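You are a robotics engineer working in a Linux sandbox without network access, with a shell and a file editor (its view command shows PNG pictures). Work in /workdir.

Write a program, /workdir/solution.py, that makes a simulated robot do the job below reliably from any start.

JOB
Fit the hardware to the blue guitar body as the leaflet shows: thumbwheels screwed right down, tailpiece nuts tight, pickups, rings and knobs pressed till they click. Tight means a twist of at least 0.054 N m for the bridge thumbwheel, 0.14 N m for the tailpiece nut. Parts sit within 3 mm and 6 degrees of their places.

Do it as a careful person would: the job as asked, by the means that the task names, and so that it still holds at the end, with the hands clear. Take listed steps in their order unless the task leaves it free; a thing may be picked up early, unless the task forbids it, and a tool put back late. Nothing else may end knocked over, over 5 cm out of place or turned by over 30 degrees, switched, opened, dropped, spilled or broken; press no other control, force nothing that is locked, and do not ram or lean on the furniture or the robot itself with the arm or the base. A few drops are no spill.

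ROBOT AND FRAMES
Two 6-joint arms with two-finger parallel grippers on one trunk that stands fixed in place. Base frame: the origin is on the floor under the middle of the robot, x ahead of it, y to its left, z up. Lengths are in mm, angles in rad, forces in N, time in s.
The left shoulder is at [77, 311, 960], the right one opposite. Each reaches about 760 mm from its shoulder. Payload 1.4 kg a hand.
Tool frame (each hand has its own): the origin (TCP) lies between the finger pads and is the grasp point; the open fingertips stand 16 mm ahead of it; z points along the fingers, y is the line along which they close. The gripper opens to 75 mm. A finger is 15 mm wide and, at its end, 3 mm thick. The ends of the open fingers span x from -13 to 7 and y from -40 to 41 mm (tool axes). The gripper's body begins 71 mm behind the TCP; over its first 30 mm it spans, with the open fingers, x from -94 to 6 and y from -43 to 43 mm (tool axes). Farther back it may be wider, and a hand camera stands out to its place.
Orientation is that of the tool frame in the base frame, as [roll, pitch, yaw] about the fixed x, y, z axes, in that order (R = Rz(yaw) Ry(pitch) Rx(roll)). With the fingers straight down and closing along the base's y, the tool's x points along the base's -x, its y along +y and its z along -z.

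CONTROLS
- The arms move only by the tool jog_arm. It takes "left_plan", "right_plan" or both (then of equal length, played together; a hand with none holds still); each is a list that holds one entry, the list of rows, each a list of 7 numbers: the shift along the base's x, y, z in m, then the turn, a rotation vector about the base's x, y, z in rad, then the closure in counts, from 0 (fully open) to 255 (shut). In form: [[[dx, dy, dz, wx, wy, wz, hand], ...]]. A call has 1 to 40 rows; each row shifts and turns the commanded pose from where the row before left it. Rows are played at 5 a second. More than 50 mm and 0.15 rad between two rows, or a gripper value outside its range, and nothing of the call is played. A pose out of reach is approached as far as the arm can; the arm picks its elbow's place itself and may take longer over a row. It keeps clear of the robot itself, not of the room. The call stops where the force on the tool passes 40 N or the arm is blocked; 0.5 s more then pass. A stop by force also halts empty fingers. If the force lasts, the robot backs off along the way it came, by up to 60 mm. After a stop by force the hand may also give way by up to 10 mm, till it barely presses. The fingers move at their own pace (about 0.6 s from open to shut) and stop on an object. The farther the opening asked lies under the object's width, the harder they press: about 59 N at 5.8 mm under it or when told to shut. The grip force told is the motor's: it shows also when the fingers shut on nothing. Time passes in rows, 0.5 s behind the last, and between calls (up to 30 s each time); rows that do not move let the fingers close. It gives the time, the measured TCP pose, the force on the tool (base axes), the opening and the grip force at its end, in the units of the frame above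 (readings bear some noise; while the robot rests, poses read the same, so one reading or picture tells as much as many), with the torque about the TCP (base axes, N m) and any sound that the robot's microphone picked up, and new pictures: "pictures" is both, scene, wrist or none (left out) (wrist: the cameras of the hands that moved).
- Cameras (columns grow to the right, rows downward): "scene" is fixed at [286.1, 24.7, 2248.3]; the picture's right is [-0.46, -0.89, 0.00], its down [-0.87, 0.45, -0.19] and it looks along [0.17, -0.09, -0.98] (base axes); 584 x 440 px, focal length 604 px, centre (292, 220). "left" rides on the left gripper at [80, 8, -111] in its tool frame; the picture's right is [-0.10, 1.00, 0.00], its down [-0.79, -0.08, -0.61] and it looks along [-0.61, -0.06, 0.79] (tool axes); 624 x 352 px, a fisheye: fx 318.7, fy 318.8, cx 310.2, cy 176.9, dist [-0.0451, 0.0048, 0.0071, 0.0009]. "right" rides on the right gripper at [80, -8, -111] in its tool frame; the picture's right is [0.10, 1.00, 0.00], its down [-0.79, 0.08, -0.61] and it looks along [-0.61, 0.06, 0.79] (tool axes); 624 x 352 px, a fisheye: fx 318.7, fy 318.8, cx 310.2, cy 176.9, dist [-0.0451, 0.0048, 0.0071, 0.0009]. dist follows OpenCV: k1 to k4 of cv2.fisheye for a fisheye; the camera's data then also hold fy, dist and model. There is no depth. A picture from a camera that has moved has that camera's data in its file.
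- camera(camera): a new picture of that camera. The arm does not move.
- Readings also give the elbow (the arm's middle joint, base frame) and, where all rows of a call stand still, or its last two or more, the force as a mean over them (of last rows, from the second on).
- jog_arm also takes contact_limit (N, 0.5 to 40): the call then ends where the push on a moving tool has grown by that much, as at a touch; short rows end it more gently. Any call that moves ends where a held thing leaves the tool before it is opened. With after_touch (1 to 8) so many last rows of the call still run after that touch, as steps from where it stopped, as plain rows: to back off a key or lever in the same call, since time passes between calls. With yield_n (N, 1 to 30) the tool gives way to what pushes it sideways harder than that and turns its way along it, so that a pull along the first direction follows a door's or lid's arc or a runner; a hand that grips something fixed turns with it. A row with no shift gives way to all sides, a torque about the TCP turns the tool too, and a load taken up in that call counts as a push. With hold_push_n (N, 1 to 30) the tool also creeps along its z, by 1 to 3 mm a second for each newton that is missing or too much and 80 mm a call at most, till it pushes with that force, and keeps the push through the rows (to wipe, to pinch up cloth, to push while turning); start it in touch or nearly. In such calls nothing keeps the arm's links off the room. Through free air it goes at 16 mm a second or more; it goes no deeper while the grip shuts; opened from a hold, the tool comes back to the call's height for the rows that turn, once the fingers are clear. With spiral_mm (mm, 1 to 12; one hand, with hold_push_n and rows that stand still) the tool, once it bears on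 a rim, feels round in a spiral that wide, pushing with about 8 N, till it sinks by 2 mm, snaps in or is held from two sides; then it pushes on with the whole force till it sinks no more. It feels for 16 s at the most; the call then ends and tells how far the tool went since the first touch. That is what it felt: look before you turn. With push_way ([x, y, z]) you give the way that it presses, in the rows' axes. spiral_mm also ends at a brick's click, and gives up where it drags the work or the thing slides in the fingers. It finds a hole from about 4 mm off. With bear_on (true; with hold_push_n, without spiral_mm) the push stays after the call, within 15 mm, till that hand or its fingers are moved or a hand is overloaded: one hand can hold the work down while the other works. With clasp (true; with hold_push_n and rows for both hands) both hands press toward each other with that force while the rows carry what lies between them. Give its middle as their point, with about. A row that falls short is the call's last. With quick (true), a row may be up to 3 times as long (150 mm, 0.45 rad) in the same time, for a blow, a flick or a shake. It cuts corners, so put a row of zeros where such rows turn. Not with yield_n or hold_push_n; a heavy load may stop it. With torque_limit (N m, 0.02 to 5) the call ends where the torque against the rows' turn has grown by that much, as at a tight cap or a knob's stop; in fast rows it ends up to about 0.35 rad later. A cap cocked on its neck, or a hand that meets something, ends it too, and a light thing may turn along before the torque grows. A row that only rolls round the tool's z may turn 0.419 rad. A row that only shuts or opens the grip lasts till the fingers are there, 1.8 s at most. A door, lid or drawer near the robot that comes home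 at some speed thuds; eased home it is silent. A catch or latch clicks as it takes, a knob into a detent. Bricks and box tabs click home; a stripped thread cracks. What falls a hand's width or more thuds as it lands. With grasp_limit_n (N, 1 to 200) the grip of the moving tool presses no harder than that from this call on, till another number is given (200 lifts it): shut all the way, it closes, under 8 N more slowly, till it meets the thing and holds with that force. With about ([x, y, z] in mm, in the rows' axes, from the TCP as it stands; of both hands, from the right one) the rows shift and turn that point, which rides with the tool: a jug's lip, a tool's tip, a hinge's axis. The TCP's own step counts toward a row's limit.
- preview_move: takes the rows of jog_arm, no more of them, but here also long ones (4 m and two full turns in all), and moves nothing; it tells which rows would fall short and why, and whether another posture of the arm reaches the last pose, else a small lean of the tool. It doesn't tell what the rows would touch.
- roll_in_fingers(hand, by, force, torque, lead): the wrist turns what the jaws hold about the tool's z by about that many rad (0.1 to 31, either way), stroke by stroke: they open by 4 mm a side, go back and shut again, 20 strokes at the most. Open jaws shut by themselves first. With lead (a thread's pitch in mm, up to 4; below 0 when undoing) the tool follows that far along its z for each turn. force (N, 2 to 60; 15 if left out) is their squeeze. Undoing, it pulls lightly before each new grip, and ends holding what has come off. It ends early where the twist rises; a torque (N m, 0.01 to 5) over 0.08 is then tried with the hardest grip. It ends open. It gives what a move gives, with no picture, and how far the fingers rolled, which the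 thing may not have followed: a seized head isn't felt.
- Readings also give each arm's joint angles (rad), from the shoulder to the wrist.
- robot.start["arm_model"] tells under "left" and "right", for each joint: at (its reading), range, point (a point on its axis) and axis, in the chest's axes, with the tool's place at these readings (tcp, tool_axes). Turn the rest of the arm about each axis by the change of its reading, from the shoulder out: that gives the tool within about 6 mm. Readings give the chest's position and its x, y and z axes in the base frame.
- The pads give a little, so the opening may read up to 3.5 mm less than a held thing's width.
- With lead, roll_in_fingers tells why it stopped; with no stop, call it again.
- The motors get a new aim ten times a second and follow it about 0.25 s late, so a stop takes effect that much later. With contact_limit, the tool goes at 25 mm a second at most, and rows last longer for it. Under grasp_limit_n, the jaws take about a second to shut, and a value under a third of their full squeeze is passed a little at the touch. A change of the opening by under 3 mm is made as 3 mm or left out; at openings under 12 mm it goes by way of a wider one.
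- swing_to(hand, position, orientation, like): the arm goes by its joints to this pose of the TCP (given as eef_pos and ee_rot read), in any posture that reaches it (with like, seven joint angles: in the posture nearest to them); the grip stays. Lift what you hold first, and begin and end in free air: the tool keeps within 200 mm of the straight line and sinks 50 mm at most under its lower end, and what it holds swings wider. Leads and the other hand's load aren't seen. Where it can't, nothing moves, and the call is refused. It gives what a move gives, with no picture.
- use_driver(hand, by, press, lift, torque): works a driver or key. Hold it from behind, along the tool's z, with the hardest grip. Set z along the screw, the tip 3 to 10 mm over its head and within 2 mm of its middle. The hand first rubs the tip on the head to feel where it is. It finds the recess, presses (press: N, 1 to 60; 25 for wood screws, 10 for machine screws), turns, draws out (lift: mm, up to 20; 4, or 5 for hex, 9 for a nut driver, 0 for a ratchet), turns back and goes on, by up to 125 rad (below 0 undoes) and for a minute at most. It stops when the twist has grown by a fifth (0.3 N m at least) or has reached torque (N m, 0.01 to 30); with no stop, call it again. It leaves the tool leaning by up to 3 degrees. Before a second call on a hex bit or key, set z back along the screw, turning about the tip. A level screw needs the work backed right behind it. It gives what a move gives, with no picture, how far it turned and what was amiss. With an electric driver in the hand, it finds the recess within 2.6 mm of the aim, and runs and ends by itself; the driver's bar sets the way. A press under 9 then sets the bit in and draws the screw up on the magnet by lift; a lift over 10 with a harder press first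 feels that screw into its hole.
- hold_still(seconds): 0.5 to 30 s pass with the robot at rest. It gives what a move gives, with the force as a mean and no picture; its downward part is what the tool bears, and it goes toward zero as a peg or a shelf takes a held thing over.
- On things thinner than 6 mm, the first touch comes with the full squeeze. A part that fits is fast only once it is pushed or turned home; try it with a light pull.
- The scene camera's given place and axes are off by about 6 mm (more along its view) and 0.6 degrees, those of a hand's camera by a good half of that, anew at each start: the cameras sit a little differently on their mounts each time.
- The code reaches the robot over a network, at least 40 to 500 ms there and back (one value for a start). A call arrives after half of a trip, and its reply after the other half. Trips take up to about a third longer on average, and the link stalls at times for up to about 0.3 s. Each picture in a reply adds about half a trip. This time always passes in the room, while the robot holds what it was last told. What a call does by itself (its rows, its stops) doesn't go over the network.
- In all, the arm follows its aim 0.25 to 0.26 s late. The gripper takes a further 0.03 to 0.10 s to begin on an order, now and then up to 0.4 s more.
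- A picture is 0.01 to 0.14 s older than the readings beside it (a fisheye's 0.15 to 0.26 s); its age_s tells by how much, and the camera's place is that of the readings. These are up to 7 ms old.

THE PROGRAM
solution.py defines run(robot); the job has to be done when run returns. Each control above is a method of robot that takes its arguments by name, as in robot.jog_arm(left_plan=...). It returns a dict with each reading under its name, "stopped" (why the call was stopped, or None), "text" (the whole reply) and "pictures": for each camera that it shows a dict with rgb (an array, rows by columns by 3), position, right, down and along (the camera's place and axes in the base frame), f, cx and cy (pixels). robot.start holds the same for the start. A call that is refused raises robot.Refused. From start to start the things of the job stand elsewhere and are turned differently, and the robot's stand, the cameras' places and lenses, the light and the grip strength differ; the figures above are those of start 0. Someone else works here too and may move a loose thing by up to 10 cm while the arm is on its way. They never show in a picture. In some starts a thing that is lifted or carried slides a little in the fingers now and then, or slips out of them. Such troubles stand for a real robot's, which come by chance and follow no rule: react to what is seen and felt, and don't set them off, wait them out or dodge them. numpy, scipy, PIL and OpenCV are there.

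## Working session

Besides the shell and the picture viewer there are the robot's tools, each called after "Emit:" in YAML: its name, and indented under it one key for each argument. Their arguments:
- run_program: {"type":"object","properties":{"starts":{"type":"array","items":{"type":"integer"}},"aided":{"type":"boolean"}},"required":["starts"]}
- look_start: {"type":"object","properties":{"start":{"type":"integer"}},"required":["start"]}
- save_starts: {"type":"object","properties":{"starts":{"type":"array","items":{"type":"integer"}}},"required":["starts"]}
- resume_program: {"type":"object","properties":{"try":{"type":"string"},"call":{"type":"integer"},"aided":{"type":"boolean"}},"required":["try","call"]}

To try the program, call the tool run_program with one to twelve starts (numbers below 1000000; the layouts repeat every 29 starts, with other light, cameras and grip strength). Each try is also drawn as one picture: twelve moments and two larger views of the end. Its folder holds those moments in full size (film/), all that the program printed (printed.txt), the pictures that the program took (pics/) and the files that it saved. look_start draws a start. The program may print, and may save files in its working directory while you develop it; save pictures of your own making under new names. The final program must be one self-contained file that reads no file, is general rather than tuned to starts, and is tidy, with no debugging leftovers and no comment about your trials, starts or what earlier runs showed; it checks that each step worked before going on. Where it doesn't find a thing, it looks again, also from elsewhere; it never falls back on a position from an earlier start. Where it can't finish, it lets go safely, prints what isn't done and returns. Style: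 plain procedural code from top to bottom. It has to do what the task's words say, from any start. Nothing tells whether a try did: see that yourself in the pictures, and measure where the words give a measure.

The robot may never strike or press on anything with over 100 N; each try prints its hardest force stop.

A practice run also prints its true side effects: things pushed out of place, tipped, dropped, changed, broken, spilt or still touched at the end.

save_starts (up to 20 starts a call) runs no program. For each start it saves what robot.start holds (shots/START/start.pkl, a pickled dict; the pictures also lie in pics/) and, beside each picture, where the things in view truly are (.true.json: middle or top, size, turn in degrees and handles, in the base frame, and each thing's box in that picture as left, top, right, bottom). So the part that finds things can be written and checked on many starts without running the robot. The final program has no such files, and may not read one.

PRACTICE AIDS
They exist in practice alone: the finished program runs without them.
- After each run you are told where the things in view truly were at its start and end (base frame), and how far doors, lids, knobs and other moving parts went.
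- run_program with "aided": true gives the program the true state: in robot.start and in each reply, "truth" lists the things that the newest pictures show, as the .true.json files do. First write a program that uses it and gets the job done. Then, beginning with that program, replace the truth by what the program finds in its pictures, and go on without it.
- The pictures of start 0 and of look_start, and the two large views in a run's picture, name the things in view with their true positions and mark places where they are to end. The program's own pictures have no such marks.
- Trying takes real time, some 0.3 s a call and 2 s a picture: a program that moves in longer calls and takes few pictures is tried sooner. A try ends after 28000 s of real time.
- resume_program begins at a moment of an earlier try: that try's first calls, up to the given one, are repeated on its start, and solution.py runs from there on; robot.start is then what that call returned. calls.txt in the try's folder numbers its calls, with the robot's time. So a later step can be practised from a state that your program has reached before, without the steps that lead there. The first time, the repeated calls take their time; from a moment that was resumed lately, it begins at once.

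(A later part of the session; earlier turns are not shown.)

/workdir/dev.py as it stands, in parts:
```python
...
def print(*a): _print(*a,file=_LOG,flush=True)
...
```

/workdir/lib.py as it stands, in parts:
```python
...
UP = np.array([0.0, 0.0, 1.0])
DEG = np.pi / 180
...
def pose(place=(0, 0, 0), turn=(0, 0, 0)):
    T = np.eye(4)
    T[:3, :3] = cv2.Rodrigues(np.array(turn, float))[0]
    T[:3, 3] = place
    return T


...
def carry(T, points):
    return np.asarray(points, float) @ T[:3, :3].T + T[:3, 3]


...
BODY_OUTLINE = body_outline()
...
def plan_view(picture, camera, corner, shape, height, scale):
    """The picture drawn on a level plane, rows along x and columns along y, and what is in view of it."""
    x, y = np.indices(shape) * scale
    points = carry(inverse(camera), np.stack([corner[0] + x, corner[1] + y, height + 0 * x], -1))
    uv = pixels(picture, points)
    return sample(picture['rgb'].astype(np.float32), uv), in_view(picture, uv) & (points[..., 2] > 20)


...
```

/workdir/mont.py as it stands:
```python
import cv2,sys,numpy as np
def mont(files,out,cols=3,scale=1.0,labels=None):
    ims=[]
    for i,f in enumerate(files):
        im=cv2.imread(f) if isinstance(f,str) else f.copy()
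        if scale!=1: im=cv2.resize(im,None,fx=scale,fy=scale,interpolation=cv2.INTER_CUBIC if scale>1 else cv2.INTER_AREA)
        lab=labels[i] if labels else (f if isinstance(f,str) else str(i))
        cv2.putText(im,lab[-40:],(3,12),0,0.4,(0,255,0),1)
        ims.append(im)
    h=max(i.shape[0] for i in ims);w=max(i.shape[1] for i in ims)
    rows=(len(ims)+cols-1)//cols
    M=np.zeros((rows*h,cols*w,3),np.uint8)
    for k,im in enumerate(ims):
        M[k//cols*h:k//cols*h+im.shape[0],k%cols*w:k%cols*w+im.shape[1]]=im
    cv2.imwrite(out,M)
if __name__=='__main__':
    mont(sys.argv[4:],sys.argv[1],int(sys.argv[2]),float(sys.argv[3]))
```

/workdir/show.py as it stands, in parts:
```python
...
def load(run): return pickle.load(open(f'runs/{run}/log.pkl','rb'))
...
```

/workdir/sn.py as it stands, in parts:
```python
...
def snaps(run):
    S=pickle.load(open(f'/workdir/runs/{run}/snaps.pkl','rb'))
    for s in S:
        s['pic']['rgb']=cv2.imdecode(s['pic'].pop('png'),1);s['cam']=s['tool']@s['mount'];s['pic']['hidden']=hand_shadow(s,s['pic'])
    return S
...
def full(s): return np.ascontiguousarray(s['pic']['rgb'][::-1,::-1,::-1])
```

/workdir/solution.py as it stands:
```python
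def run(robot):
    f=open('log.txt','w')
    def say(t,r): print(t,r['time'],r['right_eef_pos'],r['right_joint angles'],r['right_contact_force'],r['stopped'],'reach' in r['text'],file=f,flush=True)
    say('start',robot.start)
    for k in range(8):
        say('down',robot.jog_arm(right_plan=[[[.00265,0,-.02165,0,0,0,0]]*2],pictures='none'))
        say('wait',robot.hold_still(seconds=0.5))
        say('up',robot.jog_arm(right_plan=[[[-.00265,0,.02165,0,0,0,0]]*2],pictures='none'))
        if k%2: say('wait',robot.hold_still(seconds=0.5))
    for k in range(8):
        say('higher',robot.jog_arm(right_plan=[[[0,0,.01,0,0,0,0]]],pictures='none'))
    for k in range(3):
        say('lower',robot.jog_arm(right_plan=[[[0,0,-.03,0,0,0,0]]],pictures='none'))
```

```bash
cd /workdir; cat src/c_see.py
```

```text
# ---------------------------------------------------------------- edge models
# An edge model is a function of the camera's place in a thing's frame. It gives rows of: point (3),
# direction along the edge (3), direction across it (3) and the colour channel that rises across it.

ANY, BINDING, CAVITY, METAL, BRIGHT = range(5)
CHANNELS = np.array([[0, 0, 0], [0.6, 0.3, -0.1], [0.6, -0.3, -0.7], [1, 0, -1], [1 / 3] * 3], np.float32)

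# The body's frame lies in its top face; y runs from the neck to the tail.
OUTLINE = np.array([
    OUTLINE_POINTS])
BRIDGE_CAVITY, NECK_CAVITY = np.array([0.0, 13.55, 0.0]), np.array([0.0, -81.75, 0.0])
STUDS = np.array([[41.4, 109.0, 0.0], [-41.0, 109.0, 0.0]])
POSTS = np.array([[37.35, 61.65, 0.0], [-37.0, 61.65, 0.0]])
POTS = np.array([[-78.05, 159.3, 0.0], [-127.5, 139.1, 0.0], [-83.2, 58.75, 0.0], [-133.55, 83.9, 0.0]])
STUD_TOP, POST_TOP, POT_TOP = 28.7, 21.7, 13.1
TABLE_Z, TRAY_Z, BODY_Z = 740.0, 746.0, 785.3

# A finger's outline as its camera sees it: x, distance from the pad's face and z, in the tool's frame.
FINGER = np.array([(8.14, 21.8, -52.32), (6.31, 7.18, -12.19), (6.09, 2.5, 14.96), (5.34, 0.17, 15.95),
                   (-5.42, 0.18, 15.96), (-18.87, 0.15, 0.7), (-42.91, 1.76, -26.55)])


def edge_rows(points, along, across, channel):
    return np.c_[points, np.broadcast_to(along, points.shape), np.broadcast_to(across, points.shape),
                 np.full(len(points), channel)]


def straight_edge(start, end, across, channel, count):
    start, end = np.array(start, float), np.array(end, float)
    share = (np.arange(count)[:, None] + 0.5) / count * 0.92 + 0.04
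    return edge_rows(start + share * (end - start), unit(end - start), across, channel)


def rim_edge(middle, radius, angles, channel):
    out = np.c_[np.cos(angles), np.sin(angles), 0 * angles]
    return edge_rows(middle + radius * out, np.cross(UP, out), -out, channel)


def flank_edges(foot, radius, low, high, eye, channel, count):
    """The two sides of an upright cylinder as seen from the eye."""
    away = foot[:2] - eye[:2]
    rows = []
    for side in (1, -1):
        angle = np.arctan2(away[1], away[0]) + side * (np.pi / 2 + np.arcsin(min(radius / np.hypot(*away), 1)))
        out = np.array([np.cos(angle), np.sin(angle), 0])
        rows.append(straight_edge(foot + radius * out + low * UP, foot + radius * out + high * UP, -out, channel, count))
    return np.vstack(rows)


def body_outline():
    length = np.r_[0, np.cumsum(np.linalg.norm(np.diff(OUTLINE, axis=0), axis=1))]
    curve, at = CubicSpline(length, np.c_[OUTLINE, 0 * length]), np.arange(2, length[-1], 4.0)
    along = unit(curve(at, 1))
    return edge_rows(curve(at), along, np.cross(along, UP), BINDING)


BODY_OUTLINE = body_outline()


def body_edges(body, eye):
    """The outline, and those cavities and pins that are still bare."""
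    rows = [BODY_OUTLINE, straight_edge((-27.1, -120.2, 0), (26.8, -120.2, 0), (0, -1, 0), CAVITY, 14)]
    rows += [straight_edge((x, -120.2, 0), (x, -185, 0), (-np.sign(x), 0, 0), CAVITY, 14) for x in (-27.1, 26.8)]

    def bare(place):
        return all(np.linalg.norm(place[:2] - covered[:2]) > 1 for covered in body['covered'])

    for middle in filter(bare, (BRIDGE_CAVITY, NECK_CAVITY)):
        for side in (1, -1):
            corner = side * np.array([35.66, 19.65, 0])
            rows.append(straight_edge(middle + corner, middle + corner * (-1, 1, 0), (0, -side, 0), CAVITY, 20))
            rows.append(straight_edge(middle + corner, middle + corner * (1, -1, 0), (-side, 0, 0), CAVITY, 12))
    for pins, radius, top in ((STUDS, 3.95, STUD_TOP), (POSTS, 2.5, POST_TOP), (POTS, 2.75, POT_TOP)):
        for foot in filter(bare, pins):
            away = np.arctan2(foot[1] - eye[1], foot[0] - eye[0])
            rows.append(flank_edges(foot, radius, 0.45 * top, top - 1, eye, METAL, 6))
            rows.append(rim_edge(foot + top * UP, radius - 0.6, away + np.array([-0.4, 0, 0.4]), METAL))
    return np.vstack(rows)


def finger_edges(width):
    rows = []
    for side in (1, -1):
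        corners = (FINGER + (0, width / 2, 0)) * (1, side, 1)
        for k, count in enumerate((10, 8, 1, 2, 10, 4) if width > 20 else (10, 8, 1)):
            rows.append(straight_edge(corners[k], corners[k + 1], (0, side if k < 2 else -side, 2 * (1 < k < 4)), BRIGHT, count))
    return np.vstack(rows)


# ---------------------------------------------------------------- fitting edge models to pictures

def find_edges(picture, camera, rows, reach):
    """Seeks each model edge within `reach` pixels. Gives the pixels, normals, weights and what is in view."""
    view = inverse(camera)
    points = carry(view, rows[:, :3])
    uv = pixels(picture, points)
    along = unit(pixels(picture, points + 0.1 * rows[:, 3:6] @ view[:3, :3].T) - uv)
    normal = along[:, ::-1] * (1, -1)
    normal *= np.sign(np.sum(normal * (pixels(picture, points + 0.1 * rows[:, 6:9] @ view[:3, :3].T) - uv), 1))[:, None]
    offsets = np.arange(-reach - 1, reach + 1.01, 0.5)
    image = picture.setdefault('float', picture['rgb'].astype(np.float32))
    profile = sum(sample(image, (uv + a * along)[:, None] + offsets[:, None] * normal[:, None]) for a in (-1, 0, 1)) / 3
    rise, offsets = profile[:, 4:] - profile[:, :-4], offsets[2:-2]
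    channel = rows[:, 9].astype(int)
    rise = np.where((channel == ANY)[:, None], np.linalg.norm(rise, axis=2), np.sum(rise * CHANNELS[channel][:, None], 2))
    best = np.argmax(np.minimum(rise, 40 + 0.2 * rise) * (1 - 0.3 * (offsets / reach) ** 2), 1)
    inner = best.clip(1, len(offsets) - 2)
    before, peak, after = (rise[np.arange(len(rows)), inner + k] for k in (-1, 0, 1))
    offset = offsets[inner] + 0.5 * np.clip(0.5 * (before - after) / np.minimum(before - 2 * peak + after, -1e-3), -1, 1)
    visible = in_view(picture, uv) & (points[:, 2] > 20)
    weight = visible * (best == inner) * (peak > 12) * np.minimum(peak / 40, 1)
    return uv + offset[:, None] * normal, normal, weight, visible


def edge_misses(picture, camera, rows, found, normal):
    """Each edge's miss in pixels, and its change with a shift and turn of the camera in the model's frame."""
    view = inverse(camera)
    points = carry(view, rows[:, :3])
    uv = pixels(picture, points)
    slope = np.stack([np.sum((pixels(picture, points + 0.05 * axis) - uv) * normal, 1) / 0.05 for axis in view[:3, :3].T], 1)
    return np.sum((found - uv) * normal, 1), -np.c_[slope, np.cross(rows[:, :3], slope)]


def fit_edges(picture, model, camera, spread, start, reaches):
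    """Fits the camera's pose in a model's frame, given a guess and the spread about it.

    Gives the change, what the edges tell about it, and the numbers of edges matched and in view.
    """
    prior, d = np.linalg.inv(spread), start.copy()
    for reach in reaches:
        rows = model((twist(d) @ camera)[:3, 3])
        found, normal, weight, visible = find_edges(picture, twist(d) @ camera, rows, reach)
        for k in range(3):
            miss, J = edge_misses(picture, twist(d) @ camera, rows, found, normal)
            trust = 2 * weight / (1 + (miss / max(0.7, reach / (2 + k))) ** 2) ** 2
            told = (J.T * trust) @ J
            d = untwist(twist(np.linalg.solve(told + prior, J.T @ (trust * miss) - prior @ d)) @ twist(d))
    return d, told, np.sum((weight > 0) * np.exp(-(miss / 1.2) ** 2)), visible.sum()


def calibrate_mount(arm, views):
    """Corrects the camera's place on the hand from pictures of the fingers at several openings."""
    prior = np.diag([3.0 ** -2] * 3 + [0.005 ** -2] * 3)
    stated = mount = arm['mount']
    for reach in (18, 14, 10, 8, 6, 4, 3, 3, 3):
        lever = np.eye(6)
        lever[:3, 3:] = np.cross(np.eye(3), mount[:3, 3]).T
        told, pull = prior.copy(), prior @ step_between(mount, stated)
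        for picture, width in views:
            rows = finger_edges(width)
            found, normal, weight, _ = find_edges(picture, mount, rows, reach)
            miss, J = edge_misses(picture, mount, rows, found, normal)
            J, trust = J @ np.linalg.inv(lever), 8 * weight / (1 + (3 * miss / reach) ** 2) ** 2
            told, pull = told + (J.T * trust) @ J, pull + J.T @ (trust * miss)
        mount = stepped(mount, np.linalg.solve(told, pull))
    arm['mount'] = mount


def hand_shadow(arm, picture):
    """The pixels that the fingers and their carriage hide."""
    shapes = [[(x, y, z) for x, z in ((6, -60), (20, -100)) for y in np.linspace(-65, 65, 9)]]
    for side in (1, -1):
        corners = np.r_[FINGER, [(-60, 1, -55), (8, 0, -60), (8, 30, -62)]]
        shapes.append((corners + (0, arm['width'] / 2, 0)) * (1, side, 1))
    hidden = np.zeros(picture['rgb'].shape[:2], np.uint8)
    for shape in shapes:
        cv2.fillConvexPoly(hidden, cv2.convexHull(np.int32(np.round(pixels(picture, carry(inverse(arm['mount']), shape))))), 1)
    return cv2.dilate(hidden, cv2.getStructuringElement(cv2.MORPH_ELLIPSE, (9, 9)))


def picture_of(arm):
    """The hand camera's picture of this moment."""
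    if arm['picture'] is None:
        arm['picture'] = arm['world']['robot'].camera(camera=arm['hand'])['pictures'][arm['hand']]
    if 'hidden' not in arm['picture']:
        arm['picture']['hidden'] = hand_shadow(arm, arm['picture'])
    return arm['picture']


# ---------------------------------------------------------------- the filter

def adjoint(T):
    """Carries a small shift and turn from T's frame into the frame that T is given in."""
    out = np.kron(np.eye(2), T[:3, :3])
    out[:3, 3:] = np.cross(T[:3, 3], T[:3, :3].T).T
    return out


def tool_change(arm):
    """How the tool's pose, in its own frame, changes with the filter state."""
    T, J = jacobian(arm, true_joints(arm))
    H = np.zeros((6, STATES))
    H[:, arm['slot']] = np.kron(np.eye(2), T[:3, :3].T) @ J @ error_terms(arm, arm['q'])
    H[:, arm['slot']][:, :6] = adjoint(inverse(T) @ WORK_MIDDLE)
    return H


def reset_spread(world, thing, spread):
    slot = thing['slot']
    world['spread'][slot] = world['spread'][:, slot] = 0
    world['spread'][slot, slot] = np.diag(np.square(spread))


def widen_spread(world, thing, spread):
    world['spread'][thing['slot'], thing['slot']] += np.diag(np.square(spread))


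def track(arm, thing, tries=1, enough=0.5, again=2):
    """Finds a thing near its expected place in the hand's picture, and corrects what is known.

    Gives the share of its edges that matched, or 0 if it is not there.
    """
    world, picture = arm['world'], picture_of(arm)
    held = arm['held'] is thing
    hand = inverse(thing['pose']) if held else inverse(thing['pose']) @ tool(arm)
    camera = hand @ arm['mount']
    H = np.zeros((6, STATES)) if held else adjoint(hand) @ tool_change(arm)
    H[:, thing['slot']] = -np.eye(6)
    noise = adjoint(camera) @ np.diag([0.08 ** 2] * 3 + [0.0004 ** 2] * 3) @ adjoint(camera).T
    spread = H @ world['spread'] @ H.T + noise + np.diag([0.08 ** 2] * 3 + [0.0003 ** 2] * 3)

    def model(eye):
        return thing['edges'](thing, eye)

    rows = model(camera[:3, 3])
    found, normal, _, visible = find_edges(picture, camera, rows, 1)
    if visible.sum() < thing['fewest']:
        return 0
    J = edge_misses(picture, camera, rows, found, normal)[1][visible]
    doubt = np.sqrt(np.percentile(np.sum(J @ spread * J, 1), 80))
    reaches = [r for r in (20, 14, 9, 6, 4) if r < min(2.5 * doubt + 4, thing['farthest'] if again == 2 else 7)] + [3, 2.5, 2.5]
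    draws = np.random.default_rng(0).multivariate_normal(np.zeros(6), spread, tries, method='eigh')
    draws[0], best = 0, None
    for start in draws:
        d, told, matched, seen = fit_edges(picture, model, camera, spread, start, reaches)
        score = matched - 0.5 * d @ np.linalg.solve(spread, d)
        if best is None or score > best[0]:
            best = score, d, told, matched / max(seen, thing['fewest'])
        if best[3] > 0.8:
            break
    _, d, told, share = best
    if share < enough:
        return 0
    prior = np.linalg.inv(spread)
    gain = world['spread'] @ H.T @ prior
    world['state'] += gain @ d
    for other in filter(None, (world['body'], world['part'])):
        other['pose'] = other['pose'] @ twist(world['state'][other['slot']])
    world['state'][BODY_SLOT:] = 0
    if again and (np.linalg.norm(d[:3]) > 4 or np.linalg.norm(d[3:]) > 0.02):
        return track(arm, thing, 1, enough, again - 1)
    world['spread'] -= gain @ (spread - np.linalg.inv(prior + told)) @ gain.T
    world['spread'] = (world['spread'] + world['spread'].T) / 2
    return share


def new_world(robot):
    spread = np.diag(np.r_[ARM_SPREAD, ARM_SPREAD, np.zeros(12)] ** 2)
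    body = dict(edges=body_edges, slot=slice(BODY_SLOT, BODY_SLOT + 6), covered=[], fewest=80, farthest=21, pose=None)
    world = dict(robot=robot, state=np.zeros(STATES), spread=spread, body=body, part=None)
    for hand in ARM_SLOT:
        world[hand] = new_arm(world, hand)
    return world
```

```bash
cd /workdir; cat src/d_body.py dev.py build.py sn.py
```

```text
# ---------------------------------------------------------------- finding the body

SIDE = {'left': 1, 'right': -1}


def azimuth(arm, place):
    away = np.asarray(place)[:2] - arm['points'][0, :2]
    return np.arctan2(away[1], away[0])


def least_lean(arm, places, yaw):
    """The smallest lean with which the hand reaches all these places, or None."""
    for lean in np.arange(0, 48, 2) * DEG:
        if all(within_reach(arm, hand_pose(place, yaw, lean)) for place in places):
            return lean
    return None


def plan_view(picture, camera, corner, shape, height, scale):
    """The picture drawn on a level plane, rows along x and columns along y, and what is in view of it."""
    x, y = np.indices(shape) * scale
    points = carry(inverse(camera), np.stack([corner[0] + x, corner[1] + y, height + 0 * x], -1))
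    uv = pixels(picture, points)
    return sample(picture['rgb'].astype(np.float32), uv), in_view(picture, uv) & (points[..., 2] > 20)


def guess_body(picture, camera):
    """The body's pose by the blue patch that it makes in a picture."""
    corner, scale, half = np.array([100.0, -600.0]), 4.0, 64
    image, seen = plan_view(picture, camera, corner, (250, 300), BODY_Z, scale)
    blue = np.float32(seen * ((image[..., 2] > image[..., 0] + 6) - 0.35))
    guesses = []
    for yaw in np.arange(-180, 180, 6) * DEG:
        shape = np.zeros((2 * half + 1,) * 2, np.float32)
        cv2.fillPoly(shape, [np.int32(carry(pose(turn=yaw * UP), BODY_OUTLINE[:, :3])[:, 1::-1] / scale + half + 0.5)], 1)
        _, score, _, (column, row) = cv2.minMaxLoc(cv2.matchTemplate(blue, shape, cv2.TM_CCORR))
        guesses.append((score, yaw, *(corner + scale * (np.array([row, column]) + half))))
    _, yaw, x, y = max(guesses)
    return pose((x, y, BODY_Z), yaw * UP)


def viewpoint(arm, place, target, lean=0.2):
    """A hand pose at this place whose camera faces the target."""
    away = np.asarray(target)[:2] - np.asarray(place)[:2]
    return hand_pose(place, np.arctan2(away[1], away[0]), lean)


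def park(arm):
    side = SIDE[arm['hand']]
    move(arm, shifted(tool(arm), max(0, 900 - tool(arm)[2, 3]) * UP), hand_pose((330, side * 390, 950), 0, 0.1))


def calibrate_camera(arm):
    move(arm, hand_pose((400, SIDE[arm['hand']] * 130, 900), -SIDE[arm['hand']] * 0.45, 0))
    views = []
    for opening in (50, 25, 0, 75):
        set_jaws(arm, opening)
        set_jaws(arm, opening, picture=True)
        views.append((arm['picture'], arm['width']))
    calibrate_mount(arm, views)


def find_body(arm):
    """Finds the body with the scene camera's help, or else with the hand's camera alone."""
    world, body, side = arm['world'], arm['world']['body'], SIDE[arm['hand']]
    for place in ((400, 120, 940), (380, 20, 960), (420, 220, 920), (340, 100, 1000)):
        scene = world['robot'].camera(camera='scene')['pictures']['scene']
        guess = guess_body(scene, stated_camera(scene))
        move(arm, viewpoint(arm, np.multiply(place, (1, side, 1)), guess[:3, 3], 0.1), picture=True)
        for body['pose'] in (guess, guess_body(picture_of(arm), tool(arm) @ arm['mount'])):
            reset_spread(world, body, (15, 15, 0.5, 0.001, 0.001, 0.05))
            if track(arm, body, tries=25, enough=0.65):
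                return True
    return False


def learn_arm(arm):
    """Looks at the body from several poses, which tells the arm's errors."""
    body, side, seen = arm['world']['body'], SIDE[arm['hand']], 0
    for place, turn, lean in (((400, 100, 930), 0, 0.1), ((470, 180, 880), 0.35, 0.4), ((440, 0, 870), -0.3, 0.35),
                              ((370, 40, 860), 0.4, 0.05)):
        place = np.multiply(place, (1, side, 1)) + (0, 0.5 * body['pose'][1, 3], 0)
        view = viewpoint(arm, place, body['pose'][:3, 3], lean)
        view = hand_pose(place, heading(view) + np.pi + side * turn, lean)
        if within_reach(arm, view):
            move(arm, view, picture=True)
            seen += track(arm, body, tries=25, enough=0.65) > 0
    return seen >= 2
import pickle as _pk, base64 as _b64, zlib as _zl, traceback as _tb
np.set_printoptions(precision=2,suppress=True,linewidth=200)
SNAPS=[];TRUTH={};NCALL=[0];SAVED=None
_take=take_reply
_LOG=open('log.txt','w');_print=print
def print(*a): _print(*a,file=_LOG,flush=True)
def take_reply(arm,reply):
    NCALL[0]+=1
    for t in reply.get('truth',[]):
        old=TRUTH.setdefault(t['name'],[]);old[:]=[o for o in old if np.linalg.norm(np.subtract(o['centre'],t['centre']))>15]+[t]
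    ex=[l for l in reply['text'].split('\n') if not l.startswith(('left_','right_','time','chest','left joints','right joints'))]
    if ex or reply['stopped']: print('   >>',reply['time'],reply['stopped'],ex)
    _take(arm,reply);h=arm['hand']
    print('   .',NCALL[0],reply['time'],h[0],tool(arm)[:3,3],'lead',(joints_for(arm,arm['command'],arm['q'])[0]-arm['q'])/DEG,'F',reply.get(h+'_mean force',reply[h+'_contact_force']),reply[h+'_moment'],'w',reply[h+'_width'],reply[h+'_grip_force'])
    return reply
def snap(arm,tag,**k):
    p=picture_of(arm);w=arm['world']
    q={a:b for a,b in p.items() if a not in('rgb','float','hidden')};q['png']=cv2.imencode('.png',p['rgb'])[1]
    SNAPS.append(dict(tag=tag,hand=arm['hand'],pic=q,tool=tool(arm),mount=arm['mount'],width=arm['width'],body=w['body']['pose'],time=arm['reply']['time'],
       part=None if w['part'] is None else dict(w['part'],edges=None),held=arm['held'] is not None,truth=arm['reply'].get('truth'),**k))
def checkpoint(world,name):
    w=dict(world,robot=None)
    def strip(t): return None if t is None else {k:(v.__name__ if callable(v) else v) for k,v in t.items()}
    for h in SIDE: w[h]=dict(world[h],world=None,picture=None,held=world[h]['held'] is not None,reply={k:v for k,v in world[h]['reply'].items() if k!='pictures'})
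    w['body']=strip(w['body']);w['part']=strip(w['part'])
    _pk.dump((w,TRUTH),open(f'cp_{name}.pkl','wb'));print('CHECKPOINT',name,max(world[h]['reply']['time'] for h in SIDE))
def restore(robot):
    w,t=_pk.loads(_zl.decompress(_b64.b64decode(SAVED)));TRUTH.update(t);w['robot']=robot
    for k in('body','part'):
        if w[k]: w[k]['edges']=globals()[w[k]['edges']]
    for h in SIDE: w[h]['world']=w;w[h]['held']=w['part'] if w[h]['held'] else None
    return w
def finish():
    _pk.dump(SNAPS,open('snaps.pkl','wb'))
def u6(d): return np.array(d)*[1,1,1,57.3,57.3,57.3]
def startup(robot):
    for t in robot.start.get('truth',[]): TRUTH.setdefault(t['name'],[]).append(t)
    world=new_world(robot)
    for hand in('left','right'):
        arm=world[hand];calibrate_camera(arm)
        if hand=='left': print('found',find_body(arm),u6(untwist(world['body']['pose'])))
        print('learn',learn_arm(arm),u6(untwist(world['body']['pose'])));park(arm)
    return world
def from_truth(world,p):
    b=TRUTH['blue guitar body'][-1];T=pose((b['centre'][0]+.1,b['centre'][1]+1.4,BODY_Z),(b['yaw']+90)*DEG*UP)
    return carry(world['body']['pose']@inverse(T),p)
import sys,pickle,numpy as np,textwrap,base64,zlib,os
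def core(parts=None):
    parts=parts or sorted(f for f in os.listdir('/workdir/src') if f.endswith('.py'))
    s=''.join(open('/workdir/src/'+f).read() for f in parts)
    if 'OUTLINE_POINTS' in s:
        M=pickle.load(open('/workdir/ba3.pkl','rb'))[0]
        t=textwrap.fill(' '.join('(%.1f,~%.1f),'%tuple(p) for p in M['out']*0.997)[:-1],112,subsequent_indent='    ').replace('~',' ')
        s=s.replace('OUTLINE_POINTS',t)
    return s
if __name__=='__main__':
    s=core();open('/workdir/lib.py','w').write(s)
    if len(sys.argv)>1:
        if sys.argv[1]!='final':
            s+='\n'+open('/workdir/dev.py').read()
            if len(sys.argv)>2: s+='\nSAVED=%r\n'%base64.b64encode(zlib.compress(open(sys.argv[2],'rb').read()))
            s+='\n'+open(sys.argv[1]).read()
        open('/workdir/solution.py','w').write(s)
from lib import *
import pickle
from mont import mont
np.set_printoptions(precision=2,suppress=True,linewidth=200)
def snaps(run):
    S=pickle.load(open(f'/workdir/runs/{run}/snaps.pkl','rb'))
    for s in S:
        s['pic']['rgb']=cv2.imdecode(s['pic'].pop('png'),1);s['cam']=s['tool']@s['mount'];s['pic']['hidden']=hand_shadow(s,s['pic'])
    return S
def crop(p,c,half,k,pts=(),gain=1):
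    x0,y0=int(c[0])-half,int(c[1])-half
    im=cv2.warpAffine(p['rgb'][:,:,::-1].copy(),np.array([[k,0,-k*x0],[0,k,-k*y0]],float),(int(2*half*k),int(2*half*k)),flags=cv2.INTER_CUBIC)
    if gain!=1: im=np.uint8(255*(im/255.)**(1/gain))
    for uv,col in pts:
        for u in np.reshape(uv,(-1,2)): cv2.circle(im,(int(round((u[0]-x0)*k)),int(round((u[1]-y0)*k))),1,col,-1)
    return np.ascontiguousarray(im[::-1,::-1])
def px(s,P): return pixels(s['pic'],carry(inverse(s['cam']),P))
def full(s): return np.ascontiguousarray(s['pic']['rgb'][::-1,::-1,::-1])
```

View /workdir/start0/pics/000_scene.png

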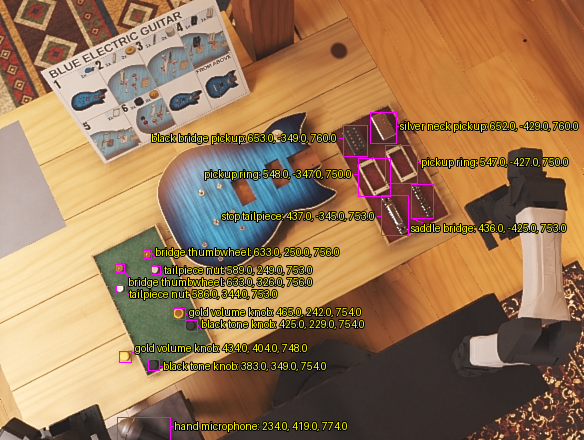

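```bash
cd /workdir; cat ex5.py; ls runs runs/009_start0 v | head -150; python3 - <<'E'
import json
for t in json.load(open('shots/0/pics/000_scene.true.json')) if True else []:
    print(t)
E
```

```text
def run(robot):
    try:
        world=startup(robot)
        for hand in('left','right'):
            arm=world[hand];side=SIDE[hand];b=world['body']['pose'][:3,3]
            yc=b[1]+(340 if side>0 else -340)
            for place,lean in(((330,yc,900),-0.1),((420,yc,900),0.1),((330,yc,980),-0.2),((470,yc-side*40,860),0.25)):
                v=hand_pose(place,0,lean)
                if not within_reach(arm,v): v=hand_pose(place,0,lean+0.25)
                move(arm,v,picture=True);print(track(arm,world['body']));snap(arm,'over')
            for name in (('bridge thumbwheel','tailpiece nut','gold volume knob','black tone knob') if side>0 else ('stop tailpiece','saddle bridge','pickup ring','black bridge pickup','silver neck pickup')):
                for t in list(TRUTH.get(name,[]))[:2 if side>0 else 1]:
                    p=from_truth(world,t['centre']);yaw=azimuth(arm,p) if side>0 else wrapped((t['yaw']+90)*DEG,np.pi)
                    lean=least_lean(arm,[p+(8,0,0),p+40*UP],yaw)
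                    if lean is None: print('no reach',name,p);continue
                    for back,up in((30,50),(8,28)):
                        move(arm,hand_pose(p+up*UP,yaw,lean)@pose((0,0,-back)),picture=True)
                        s=track(arm,world['body']);snap(arm,name,true=t,est=p,share=s)
                    move(arm,shifted(tool(arm),40*UP))
            if side>0:
                v=hand_pose((500,200,860),azimuth(arm,(500,200)),0.4);move(arm,v);q0=joints_for(arm,arm['command'],arm['q'])[0];qs=arm['q']
                for k in list(range(1,9))+list(range(7,-9,-1))+list(range(-7,5)):
                    d=k*0.12*DEG*np.array([0.6,1,-1,1,1,1]);play(arm,[chain(arm,q0+d)[0]]);print('ramp',d/DEG,(arm['q']-q0)/DEG,read_pose(arm['reply'],hand)[:3,3])
            park(arm)
    except Exception: _tb.print_exc();print(_tb.format_exc())
    finish()
runs:
002_start1
004_start0
005_start1
006_start1
007_start1
008_start15
008_start2
008_start7
008_start8
009_start0
009_start12
009_start20
009_start24
009_start3
009_start9
010_start9
011_start9
012_start9

runs/009_start0:
calls.txt
film
film.png
pics
printed.txt
snaps.pkl
solution.py

v:
a.png
b.png
cal1.txt
m1.png
m2.png
ortho0.png
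time_s
things
```

```bash
cd /workdir; python3 - <<'E'
import json
for t in json.load(open('shots/0/pics/000_scene.true.json'))['things']:
    print(t)
E
cat mont.py; python3 build.py; python3 - <<'E'
from sn import *
for r in (0,):
    S=snaps(f'009_start{r}')
    for i,s in enumerate(S): print(i,s['tag'],s['hand'],s['tool'][:3,3],s.get('est'),s.get('share'))
E
```

```text
{'name': 'saddle bridge', 'centre': [436.0, -425.0, 753.0], 'size': [14.0, 88.0, 14.0], 'yaw': -91.0, 'tilt': 0, 'foot_top_z': [746.0, 760.0], 'box': [411, 184, 433, 218]}
{'name': 'stop tailpiece', 'centre': [437.0, -345.0, 753.0], 'size': [19.0, 104.0, 14.0], 'yaw': -91.0, 'tilt': 0, 'foot_top_z': [746.0, 760.0], 'box': [381, 195, 408, 235]}
{'name': 'silver neck pickup', 'centre': [652.0, -429.0, 760.0], 'size': [38.0, 70.0, 28.0], 'yaw': -91.0, 'tilt': 0, 'foot_top_z': [746.0, 774.0], 'box': [370, 112, 396, 143]}
{'name': 'pickup ring', 'centre': [547.0, -427.0, 750.0], 'size': [46.0, 90.0, 8.0], 'yaw': -91.0, 'tilt': 0, 'foot_top_z': [746.0, 754.0], 'box': [385, 145, 417, 183]}
{'name': 'black bridge pickup', 'centre': [653.0, -349.0, 760.0], 'size': [38.0, 70.0, 28.0], 'yaw': -91.0, 'tilt': 0, 'foot_top_z': [746.0, 774.0], 'box': [343, 125, 367, 156]}
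{'name': 'pickup ring', 'centre': [548.0, -347.0, 750.0], 'size': [46.0, 90.0, 8.0], 'yaw': -91.0, 'tilt': 0, 'foot_top_z': [746.0, 754.0], 'box': [358, 158, 390, 196]}
{'name': 'bridge thumbwheel', 'centre': [633.0, 326.0, 756.0], 'size': [21.0, 20.0, 6.0], 'yaw': -90.0, 'tilt': 0, 'foot_top_z': [753.0, 759.0], 'box': [115, 264, 124, 272]}
{'name': 'tailpiece nut', 'centre': [586.0, 344.0, 753.0], 'size': [19.0, 19.0, 15.0], 'yaw': 125.0, 'tilt': 0, 'foot_top_z': [746.0, 761.0], 'box': [116, 285, 125, 293]}
{'name': 'gold volume knob', 'centre': [434.0, 404.0, 748.0], 'size': [25.0, 25.0, 16.0], 'yaw': 175.0, 'tilt': 0, 'foot_top_z': [740.0, 756.0], 'box': [119, 351, 131, 362]}
{'name': 'black tone knob', 'centre': [383.0, 349.0, 754.0], 'size': [25.0, 25.0, 16.0], 'yaw': 126.0, 'tilt': 0, 'foot_top_z': [746.0, 762.0], 'box': [148, 359, 159, 370]}
{'name': 'bridge thumbwheel', 'centre': [633.0, 250.0, 756.0], 'size': [21.0, 20.0, 6.0], 'yaw': -90.0, 'tilt': 0, 'foot_top_z': [753.0, 759.0], 'box': [143, 250, 151, 258]}
{'name': 'tailpiece nut', 'centre': [589.0, 249.0, 753.0], 'size': [19.0, 19.0, 15.0], 'yaw': -126.0, 'tilt': 0, 'foot_top_z': [746.0, 761.0], 'box': [151, 266, 160, 274]}
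{'name': 'gold volume knob', 'centre': [465.0, 242.0, 754.0], 'size': [25.0, 25.0, 16.0], 'yaw': 107.0, 'tilt': 0, 'foot_top_z': [746.0, 762.0], 'box': [173, 308, 185, 319]}
{'name': 'black tone knob', 'centre': [425.0, 229.0, 754.0], 'size': [25.0, 25.0, 16.0], 'yaw': -90.0, 'tilt': 0, 'foot_top_z': [746.0, 762.0], 'box': [185, 320, 197, 331]}
{'name': 'hand microphone', 'centre': [234.0, 419.0, 774.0], 'size': [50.0, 50.0, 162.0], 'yaw': 94.0, 'tilt': 84, 'foot_top_z': [737.0, 812.0], 'box': [117, 417, 170, 440]}
{'name': 'cassette winder crank', 'centre': [240.0, 634.0, 792.0], 'handles': [[240.0, 617.0, 810.0]], 'moves': 'turns', 'axis': [0.0, 0.0, -1.0], 'pivot': [240.0, 638.0, 785.0], 'now': -0.0, 'shut_open': [0.0, 360.0]}
import cv2,sys,numpy as np
def mont(files,out,cols=3,scale=1.0,labels=None):
    ims=[]
    for i,f in enumerate(files):
        im=cv2.imread(f) if isinstance(f,str) else f.copy()
        if scale!=1: im=cv2.resize(im,None,fx=scale,fy=scale,interpolation=cv2.INTER_CUBIC if scale>1 else cv2.INTER_AREA)
        lab=labels[i] if labels else (f if isinstance(f,str) else str(i))
        cv2.putText(im,lab[-40:],(3,12),0,0.4,(0,255,0),1)
        ims.append(im)
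    h=max(i.shape[0] for i in ims);w=max(i.shape[1] for i in ims)
    rows=(len(ims)+cols-1)//cols
    M=np.zeros((rows*h,cols*w,3),np.uint8)
    for k,im in enumerate(ims):
        M[k//cols*h:k//cols*h+im.shape[0],k%cols*w:k%cols*w+im.shape[1]]=im
    cv2.imwrite(out,M)
if __name__=='__main__':
    mont(sys.argv[4:],sys.argv[1],int(sys.argv[2]),float(sys.argv[3]))
0 over left [332.12 284.09 900.15] None None
1 over left [417.46 281.62 898.92] None None
2 over left [332.75 284.51 980.02] None None
3 over left [469.36 243.19 861.48] None None
4 bridge thumbwheel left [637.58 317.67 837.31] [647.47 320.47 755.8 ] 0.9840706651010337
5 bridge thumbwheel left [642.02 319.6  792.22] [647.47 320.47 755.8 ] 0.8742663434835581
6 bridge thumbwheel left [633.32 245.72 827.41] [645.07 244.74 755.77] 0.900759008172513
7 bridge thumbwheel left [641.4  244.44 792.96] [645.07 244.74 755.77] 0.7233039098130328
8 tailpiece nut left [594.32 338.35 830.21] [598.89 339.31 752.73] 0.9777516145542922
9 tailpiece nut left [599.54 338.87 792.52] [598.89 339.31 752.73] 0.9195996031888028
10 tailpiece nut left [589.46 245.84 829.98] [600.08 243.76 752.73] 0
11 tailpiece nut left [598.89 243.64 793.27] [600.08 243.76 752.73] 0.8606462152659108
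12 gold volume knob left [452.06 402.62 827.58] [447.7  401.79 747.69] 0.9779492760290226
13 gold volume knob left [449.43 401.07 788.97] [447.7  401.79 747.69] 0.9395292767620077
14 gold volume knob left [479.05 236.92 834.75] [476.34 238.82 753.72] 0.9270481911212963
15 gold volume knob left [479.4  237.18 793.19] [476.34 238.82 753.72] 0.8451337246875064
16 black tone knob left [398.46 347.18 831.93] [396.64 347.69 753.7 ] 0.9226033971406172
17 black tone knob left [401.19 346.53 793.17] [396.64 347.69 753.7 ] 0.9199991801465675
18 black tone knob left [441.07 226.45 833.2 ] [436.79 226.53 753.73] 0.9423795380296759
19 black tone knob left [438.98 226.81 792.7 ] [436.79 226.53 753.73] 0.7775947574565303
20 over right [ 332.47 -395.67  897.37] None None
21 over right [ 416.37 -398.58  899.51] None None
22 over right [ 334.16 -395.65  980.27] None None
23 over right [ 465.37 -357.83  859.97] None None
24 stop tailpiece right [ 439.27 -350.34  833.93] [ 439.65 -347.39  753.04] 0.9212578008892264
25 stop tailpiece right [ 441.36 -350.12  792.49] [ 439.65 -347.39  753.04] 0.8794174806842451
26 saddle bridge right [ 439.62 -427.78  832.96] [ 437.78 -427.4   753.09] 0.9102825669020693
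27 saddle bridge right [ 439.58 -427.82  790.78] [ 437.78 -427.4   753.09] 0.8749942604040902
28 pickup ring right [ 533.84 -430.82  818.79] [ 548.64 -430.75  750.06] 0.9216356531441863
29 pickup ring right [ 543.77 -433.12  782.33] [ 548.64 -430.75  750.06] 0.8852975627623232
30 black bridge pickup right [ 637.7  -358.51  831.54] [ 654.49 -354.71  759.97] 0.8899361316386775
31 black bridge pickup right [ 649.59 -359.22  796.61] [ 654.49 -354.71  759.97] 0.9100649306640052
32 silver neck pickup right [ 637.55 -432.95  829.04] [ 652.61 -434.67  760.02] 0.9363083891016754
33 silver neck pickup right [ 646.25 -434.68  795.09] [ 652.61 -434.67  760.02] 0.9190515740982762
```

```bash
cd /workdir; cat runs/009_start0/printed.txt | tail -30; ls runs/002_start1/pics
```

```text
ramp [ 0.36  0.6  -0.6   0.6   0.6   0.6 ] [ 0.42  0.98 -1.34  0.99  0.76  0.99] [493.1 200.7 854.8]
ramp [ 0.29  0.48 -0.48  0.48  0.48  0.48] [ 0.47  0.91 -1.03  0.85  0.64  0.71] [492.  200.5 853.9]
ramp [ 0.22  0.36 -0.36  0.36  0.36  0.36] [ 0.36  0.89 -1.07  0.91  0.7   0.71] [492.2 201.5 854.2]
ramp [ 0.14  0.24 -0.24  0.24  0.24  0.24] [ 0.37  0.59 -0.61  0.52  0.72  0.56] [491.8 201.7 854.5]
ramp [ 0.07  0.12 -0.12  0.12  0.12  0.12] [ 0.33  0.68 -0.73  0.66  0.7   0.52] [491.8 202.  854.3]
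ramp [ 0.  0. -0.  0.  0.  0.] [ 0.24  0.68 -0.87  0.73  0.65  0.38] [492.4 202.5 854.9]
ramp [-0.07 -0.12  0.12 -0.12 -0.12 -0.12] [ 0.29  0.59 -0.78  0.68  0.21  0.27] [491.9 201.  855.1]
ramp [-0.14 -0.24  0.24 -0.24 -0.24 -0.24] [ 0.13  0.61 -0.69  0.57  0.2   0.22] [492.1 202.2 854.6]
ramp [-0.22 -0.36  0.36 -0.36 -0.36 -0.36] [ 0.15  0.51 -0.55  0.42  0.21  0.24] [492.1 202.1 854.8]
ramp [-0.29 -0.48  0.48 -0.48 -0.48 -0.48] [ 0.09  0.06  0.04 -0.39 -0.02 -0.12] [492.9 202.  855.8]
ramp [-0.36 -0.6   0.6  -0.6  -0.6  -0.6 ] [ 0.04  0.07 -0.02 -0.33  0.02 -0.16] [493.1 202.5 856. ]
ramp [-0.43 -0.72  0.72 -0.72 -0.72 -0.72] [-0.06  0.07 -0.04 -0.32 -0.02 -0.25] [493.3 203.2 856.1]
ramp [-0.5  -0.84  0.84 -0.84 -0.84 -0.84] [-0.13  0.07 -0.02 -0.33  0.   -0.21] [493.4 203.7 856. ]
ramp [-0.58 -0.96  0.96 -0.96 -0.96 -0.96] [-0.36 -0.24 -0.03 -0.25 -0.55 -0.65] [493.7 204.2 858.2]
ramp [-0.5  -0.84  0.84 -0.84 -0.84 -0.84] [-0.39 -0.38  0.22 -0.47 -0.63 -0.57] [493.5 204.2 858.2]
ramp [-0.43 -0.72  0.72 -0.72 -0.72 -0.72] [-0.38 -0.29  0.11 -0.33 -0.56 -0.66] [493.4 204.4 858. ]
ramp [-0.36 -0.6   0.6  -0.6  -0.6  -0.6 ] [-0.29 -0.31  0.12 -0.31 -0.53 -0.58] [493.2 203.8 858.1]
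ramp [-0.29 -0.48  0.48 -0.48 -0.48 -0.48] [-0.31 -0.3   0.09 -0.31 -0.53 -0.6 ] [493.3 203.9 858.1]
ramp [-0.22 -0.36  0.36 -0.36 -0.36 -0.36] [-0.24 -0.22  0.1  -0.38 -0.54 -0.32] [493.3 203.1 857.6]
ramp [-0.14 -0.24  0.24 -0.24 -0.24 -0.24] [-0.24 -0.23  0.08 -0.36 -0.54 -0.32] [493.3 203.1 857.7]
ramp [-0.07 -0.12  0.12 -0.12 -0.12 -0.12] [-0.1  -0.08 -0.31  0.2  -0.31  0.19] [492.8 202.4 858.1]
ramp [ 0.  0. -0.  0.  0.  0.] [ 0.08 -0.14 -0.22  0.19 -0.03  0.05] [492.3 202.  858.1]
ramp [ 0.07  0.12 -0.12  0.12  0.12  0.12] [ 0.09  0.15 -0.43  0.23 -0.04  0.06] [492.8 201.8 857. ]
ramp [ 0.14  0.24 -0.24  0.24  0.24  0.24] [ 0.09  0.15 -0.43  0.23 -0.04  0.06] [492.8 201.8 857. ]
ramp [ 0.22  0.36 -0.36  0.36  0.36  0.36] [ 0.09  0.45 -0.73  0.53  0.02  0.44] [492.7 201.7 856. ]
ramp [ 0.29  0.48 -0.48  0.48  0.48  0.48] [ 0.15  0.34 -0.58  0.37 -0.04  0.39] [492.6 201.1 856.2]
0.9360217527857265
0.9385122442741326
0.929243380348304
0.9215239277650998
000_left.json
000_left.png
000_right.json
000_right.png
000_scene.json
000_scene.png
```

```bash
cd /workdir; python3 - <<'E'
from sn import *
S=snaps('009_start0')
mont([full(S[i]) for i in (0,1,3,4,5,9,20,21,24,25,29,31)],'v/a.png',3,0.8)
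E
ls runs/*/pics | head -40; ls pics | head
```

```text
runs/002_start1/pics:
000_left.json
000_left.png
000_right.json
000_right.png
000_scene.json
000_scene.png

runs/004_start0/pics:
000_left.json
000_left.png
000_right.json
000_right.png
000_scene.json
000_scene.png
001_left.json
001_left.png
002_left.json
002_left.png
004_left.json
004_left.png
005_left.json
005_left.png
006_left.json
006_left.png
007_left.json
007_left.png
009_right.json
009_right.png
010_right.json
010_right.png
011_right.json
011_right.png
013_right.json
013_right.png
013_scene.json
013_scene.png

runs/005_start1/pics:
000_left.json
```

View /workdir/v/a.png

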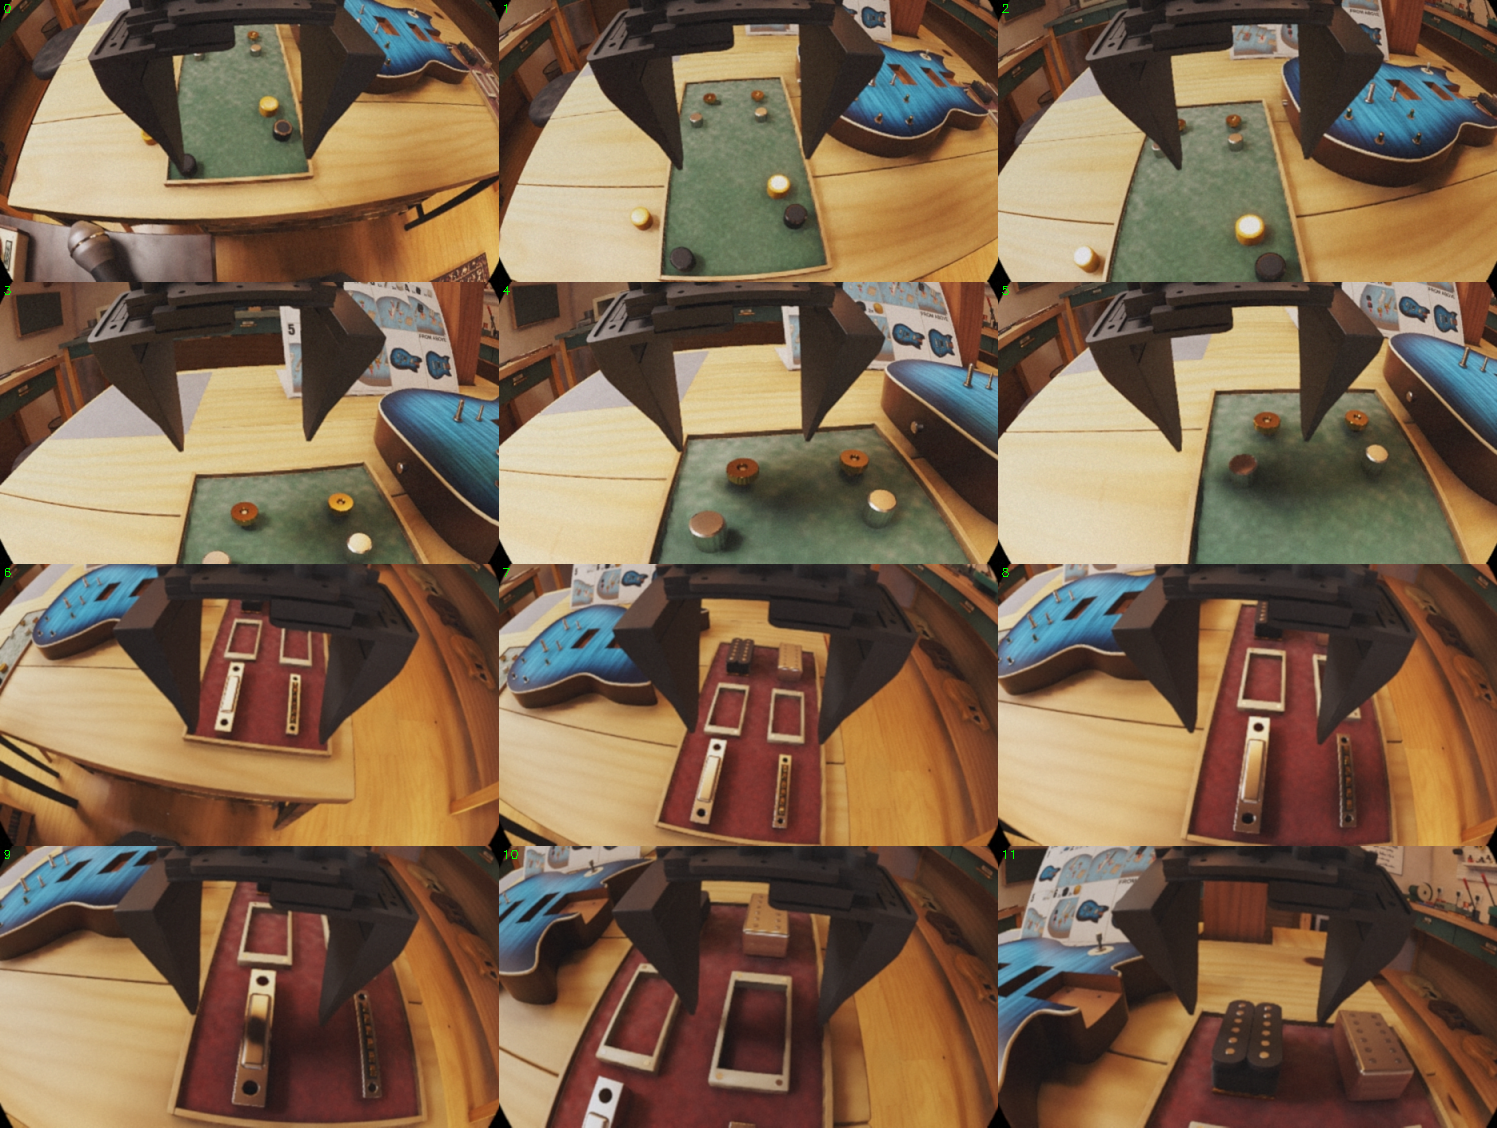

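```bash
cd /workdir; cat > g1.py <<'E'
from sn import *
O=BODY_OUTLINE[:,:3]
for a in range(0,100,10):
    P=carry(pose(turn=a*DEG*UP),O);print(a,P.min(0)[:2],P.max(0)[:2],np.ptp(P[:,1]).round())
ims=[]
for r in (0,3,9,12,20,24):
    S=snaps(f'009_start{r}');im=np.zeros((330,560,3),np.float32);n=np.zeros((330,560))
    for s in S:
        if s['tag']=='over':
            a,m=plan_view(s['pic'],s['cam'],np.array([200,-560.]),(330,560),748,2.0)
            x,y=np.indices((330,560))*2.0;w=m*np.exp(-np.hypot(200+x-s['tool'][0,3],-560+y-s['tool'][1,3])/40)
            im+=a*w[...,None];n+=w
    im=np.uint8((im/(n[...,None]+1e-12)).clip(0,255))[:,:,::-1].copy();B=S[0]['body']
    P=carry(B,O);cv2.polylines(im,[np.int32((P[:,1::-1]-(-560,200))/2)],True,(0,0,255))
    for p in np.r_[STUDS,POSTS,POTS]: cv2.circle(im,tuple(np.int32((carry(B,p)[1::-1]-(-560,200))/2).tolist()),2,(255,255,255),-1)
    ims.append(np.ascontiguousarray(im[::-1,::-1]));print(r,B[:3,3])
mont(ims,'v/a.png',3)
E
python3 g1.py
```

```text
0 [-161.19 -219.76] [161.07 217.03] 437.0
10 [-177.14 -205.08] [151.83 221.82] 427.0
20 [-190.64 -215.25] [179.93 225.43] 441.0
30 [-202.22 -218.89] [205.31 225.32] 444.0
40 [-212.54 -215.88] [225.15 220.72] 437.0
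50 [-220.89 -206.31] [238.49 212.44] 419.0
60 [-225.41 -190.49] [244.88 201.92] 392.0
70 [-225.47 -169.56] [243.83 190.31] 360.0
80 [-221.78 -144.32] [235.37 176.98] 321.0
90 [-217.03 -161.19] [219.76 161.07] 322.0
0 [664.77 -54.99 785.2 ]
3 [651.18  48.83 785.22]
9 [597.43  -4.23 785.21]
12 [612.54  56.42 785.22]
20 [613.4   54.   785.14]
24 [659.33  58.11 785.18]
```

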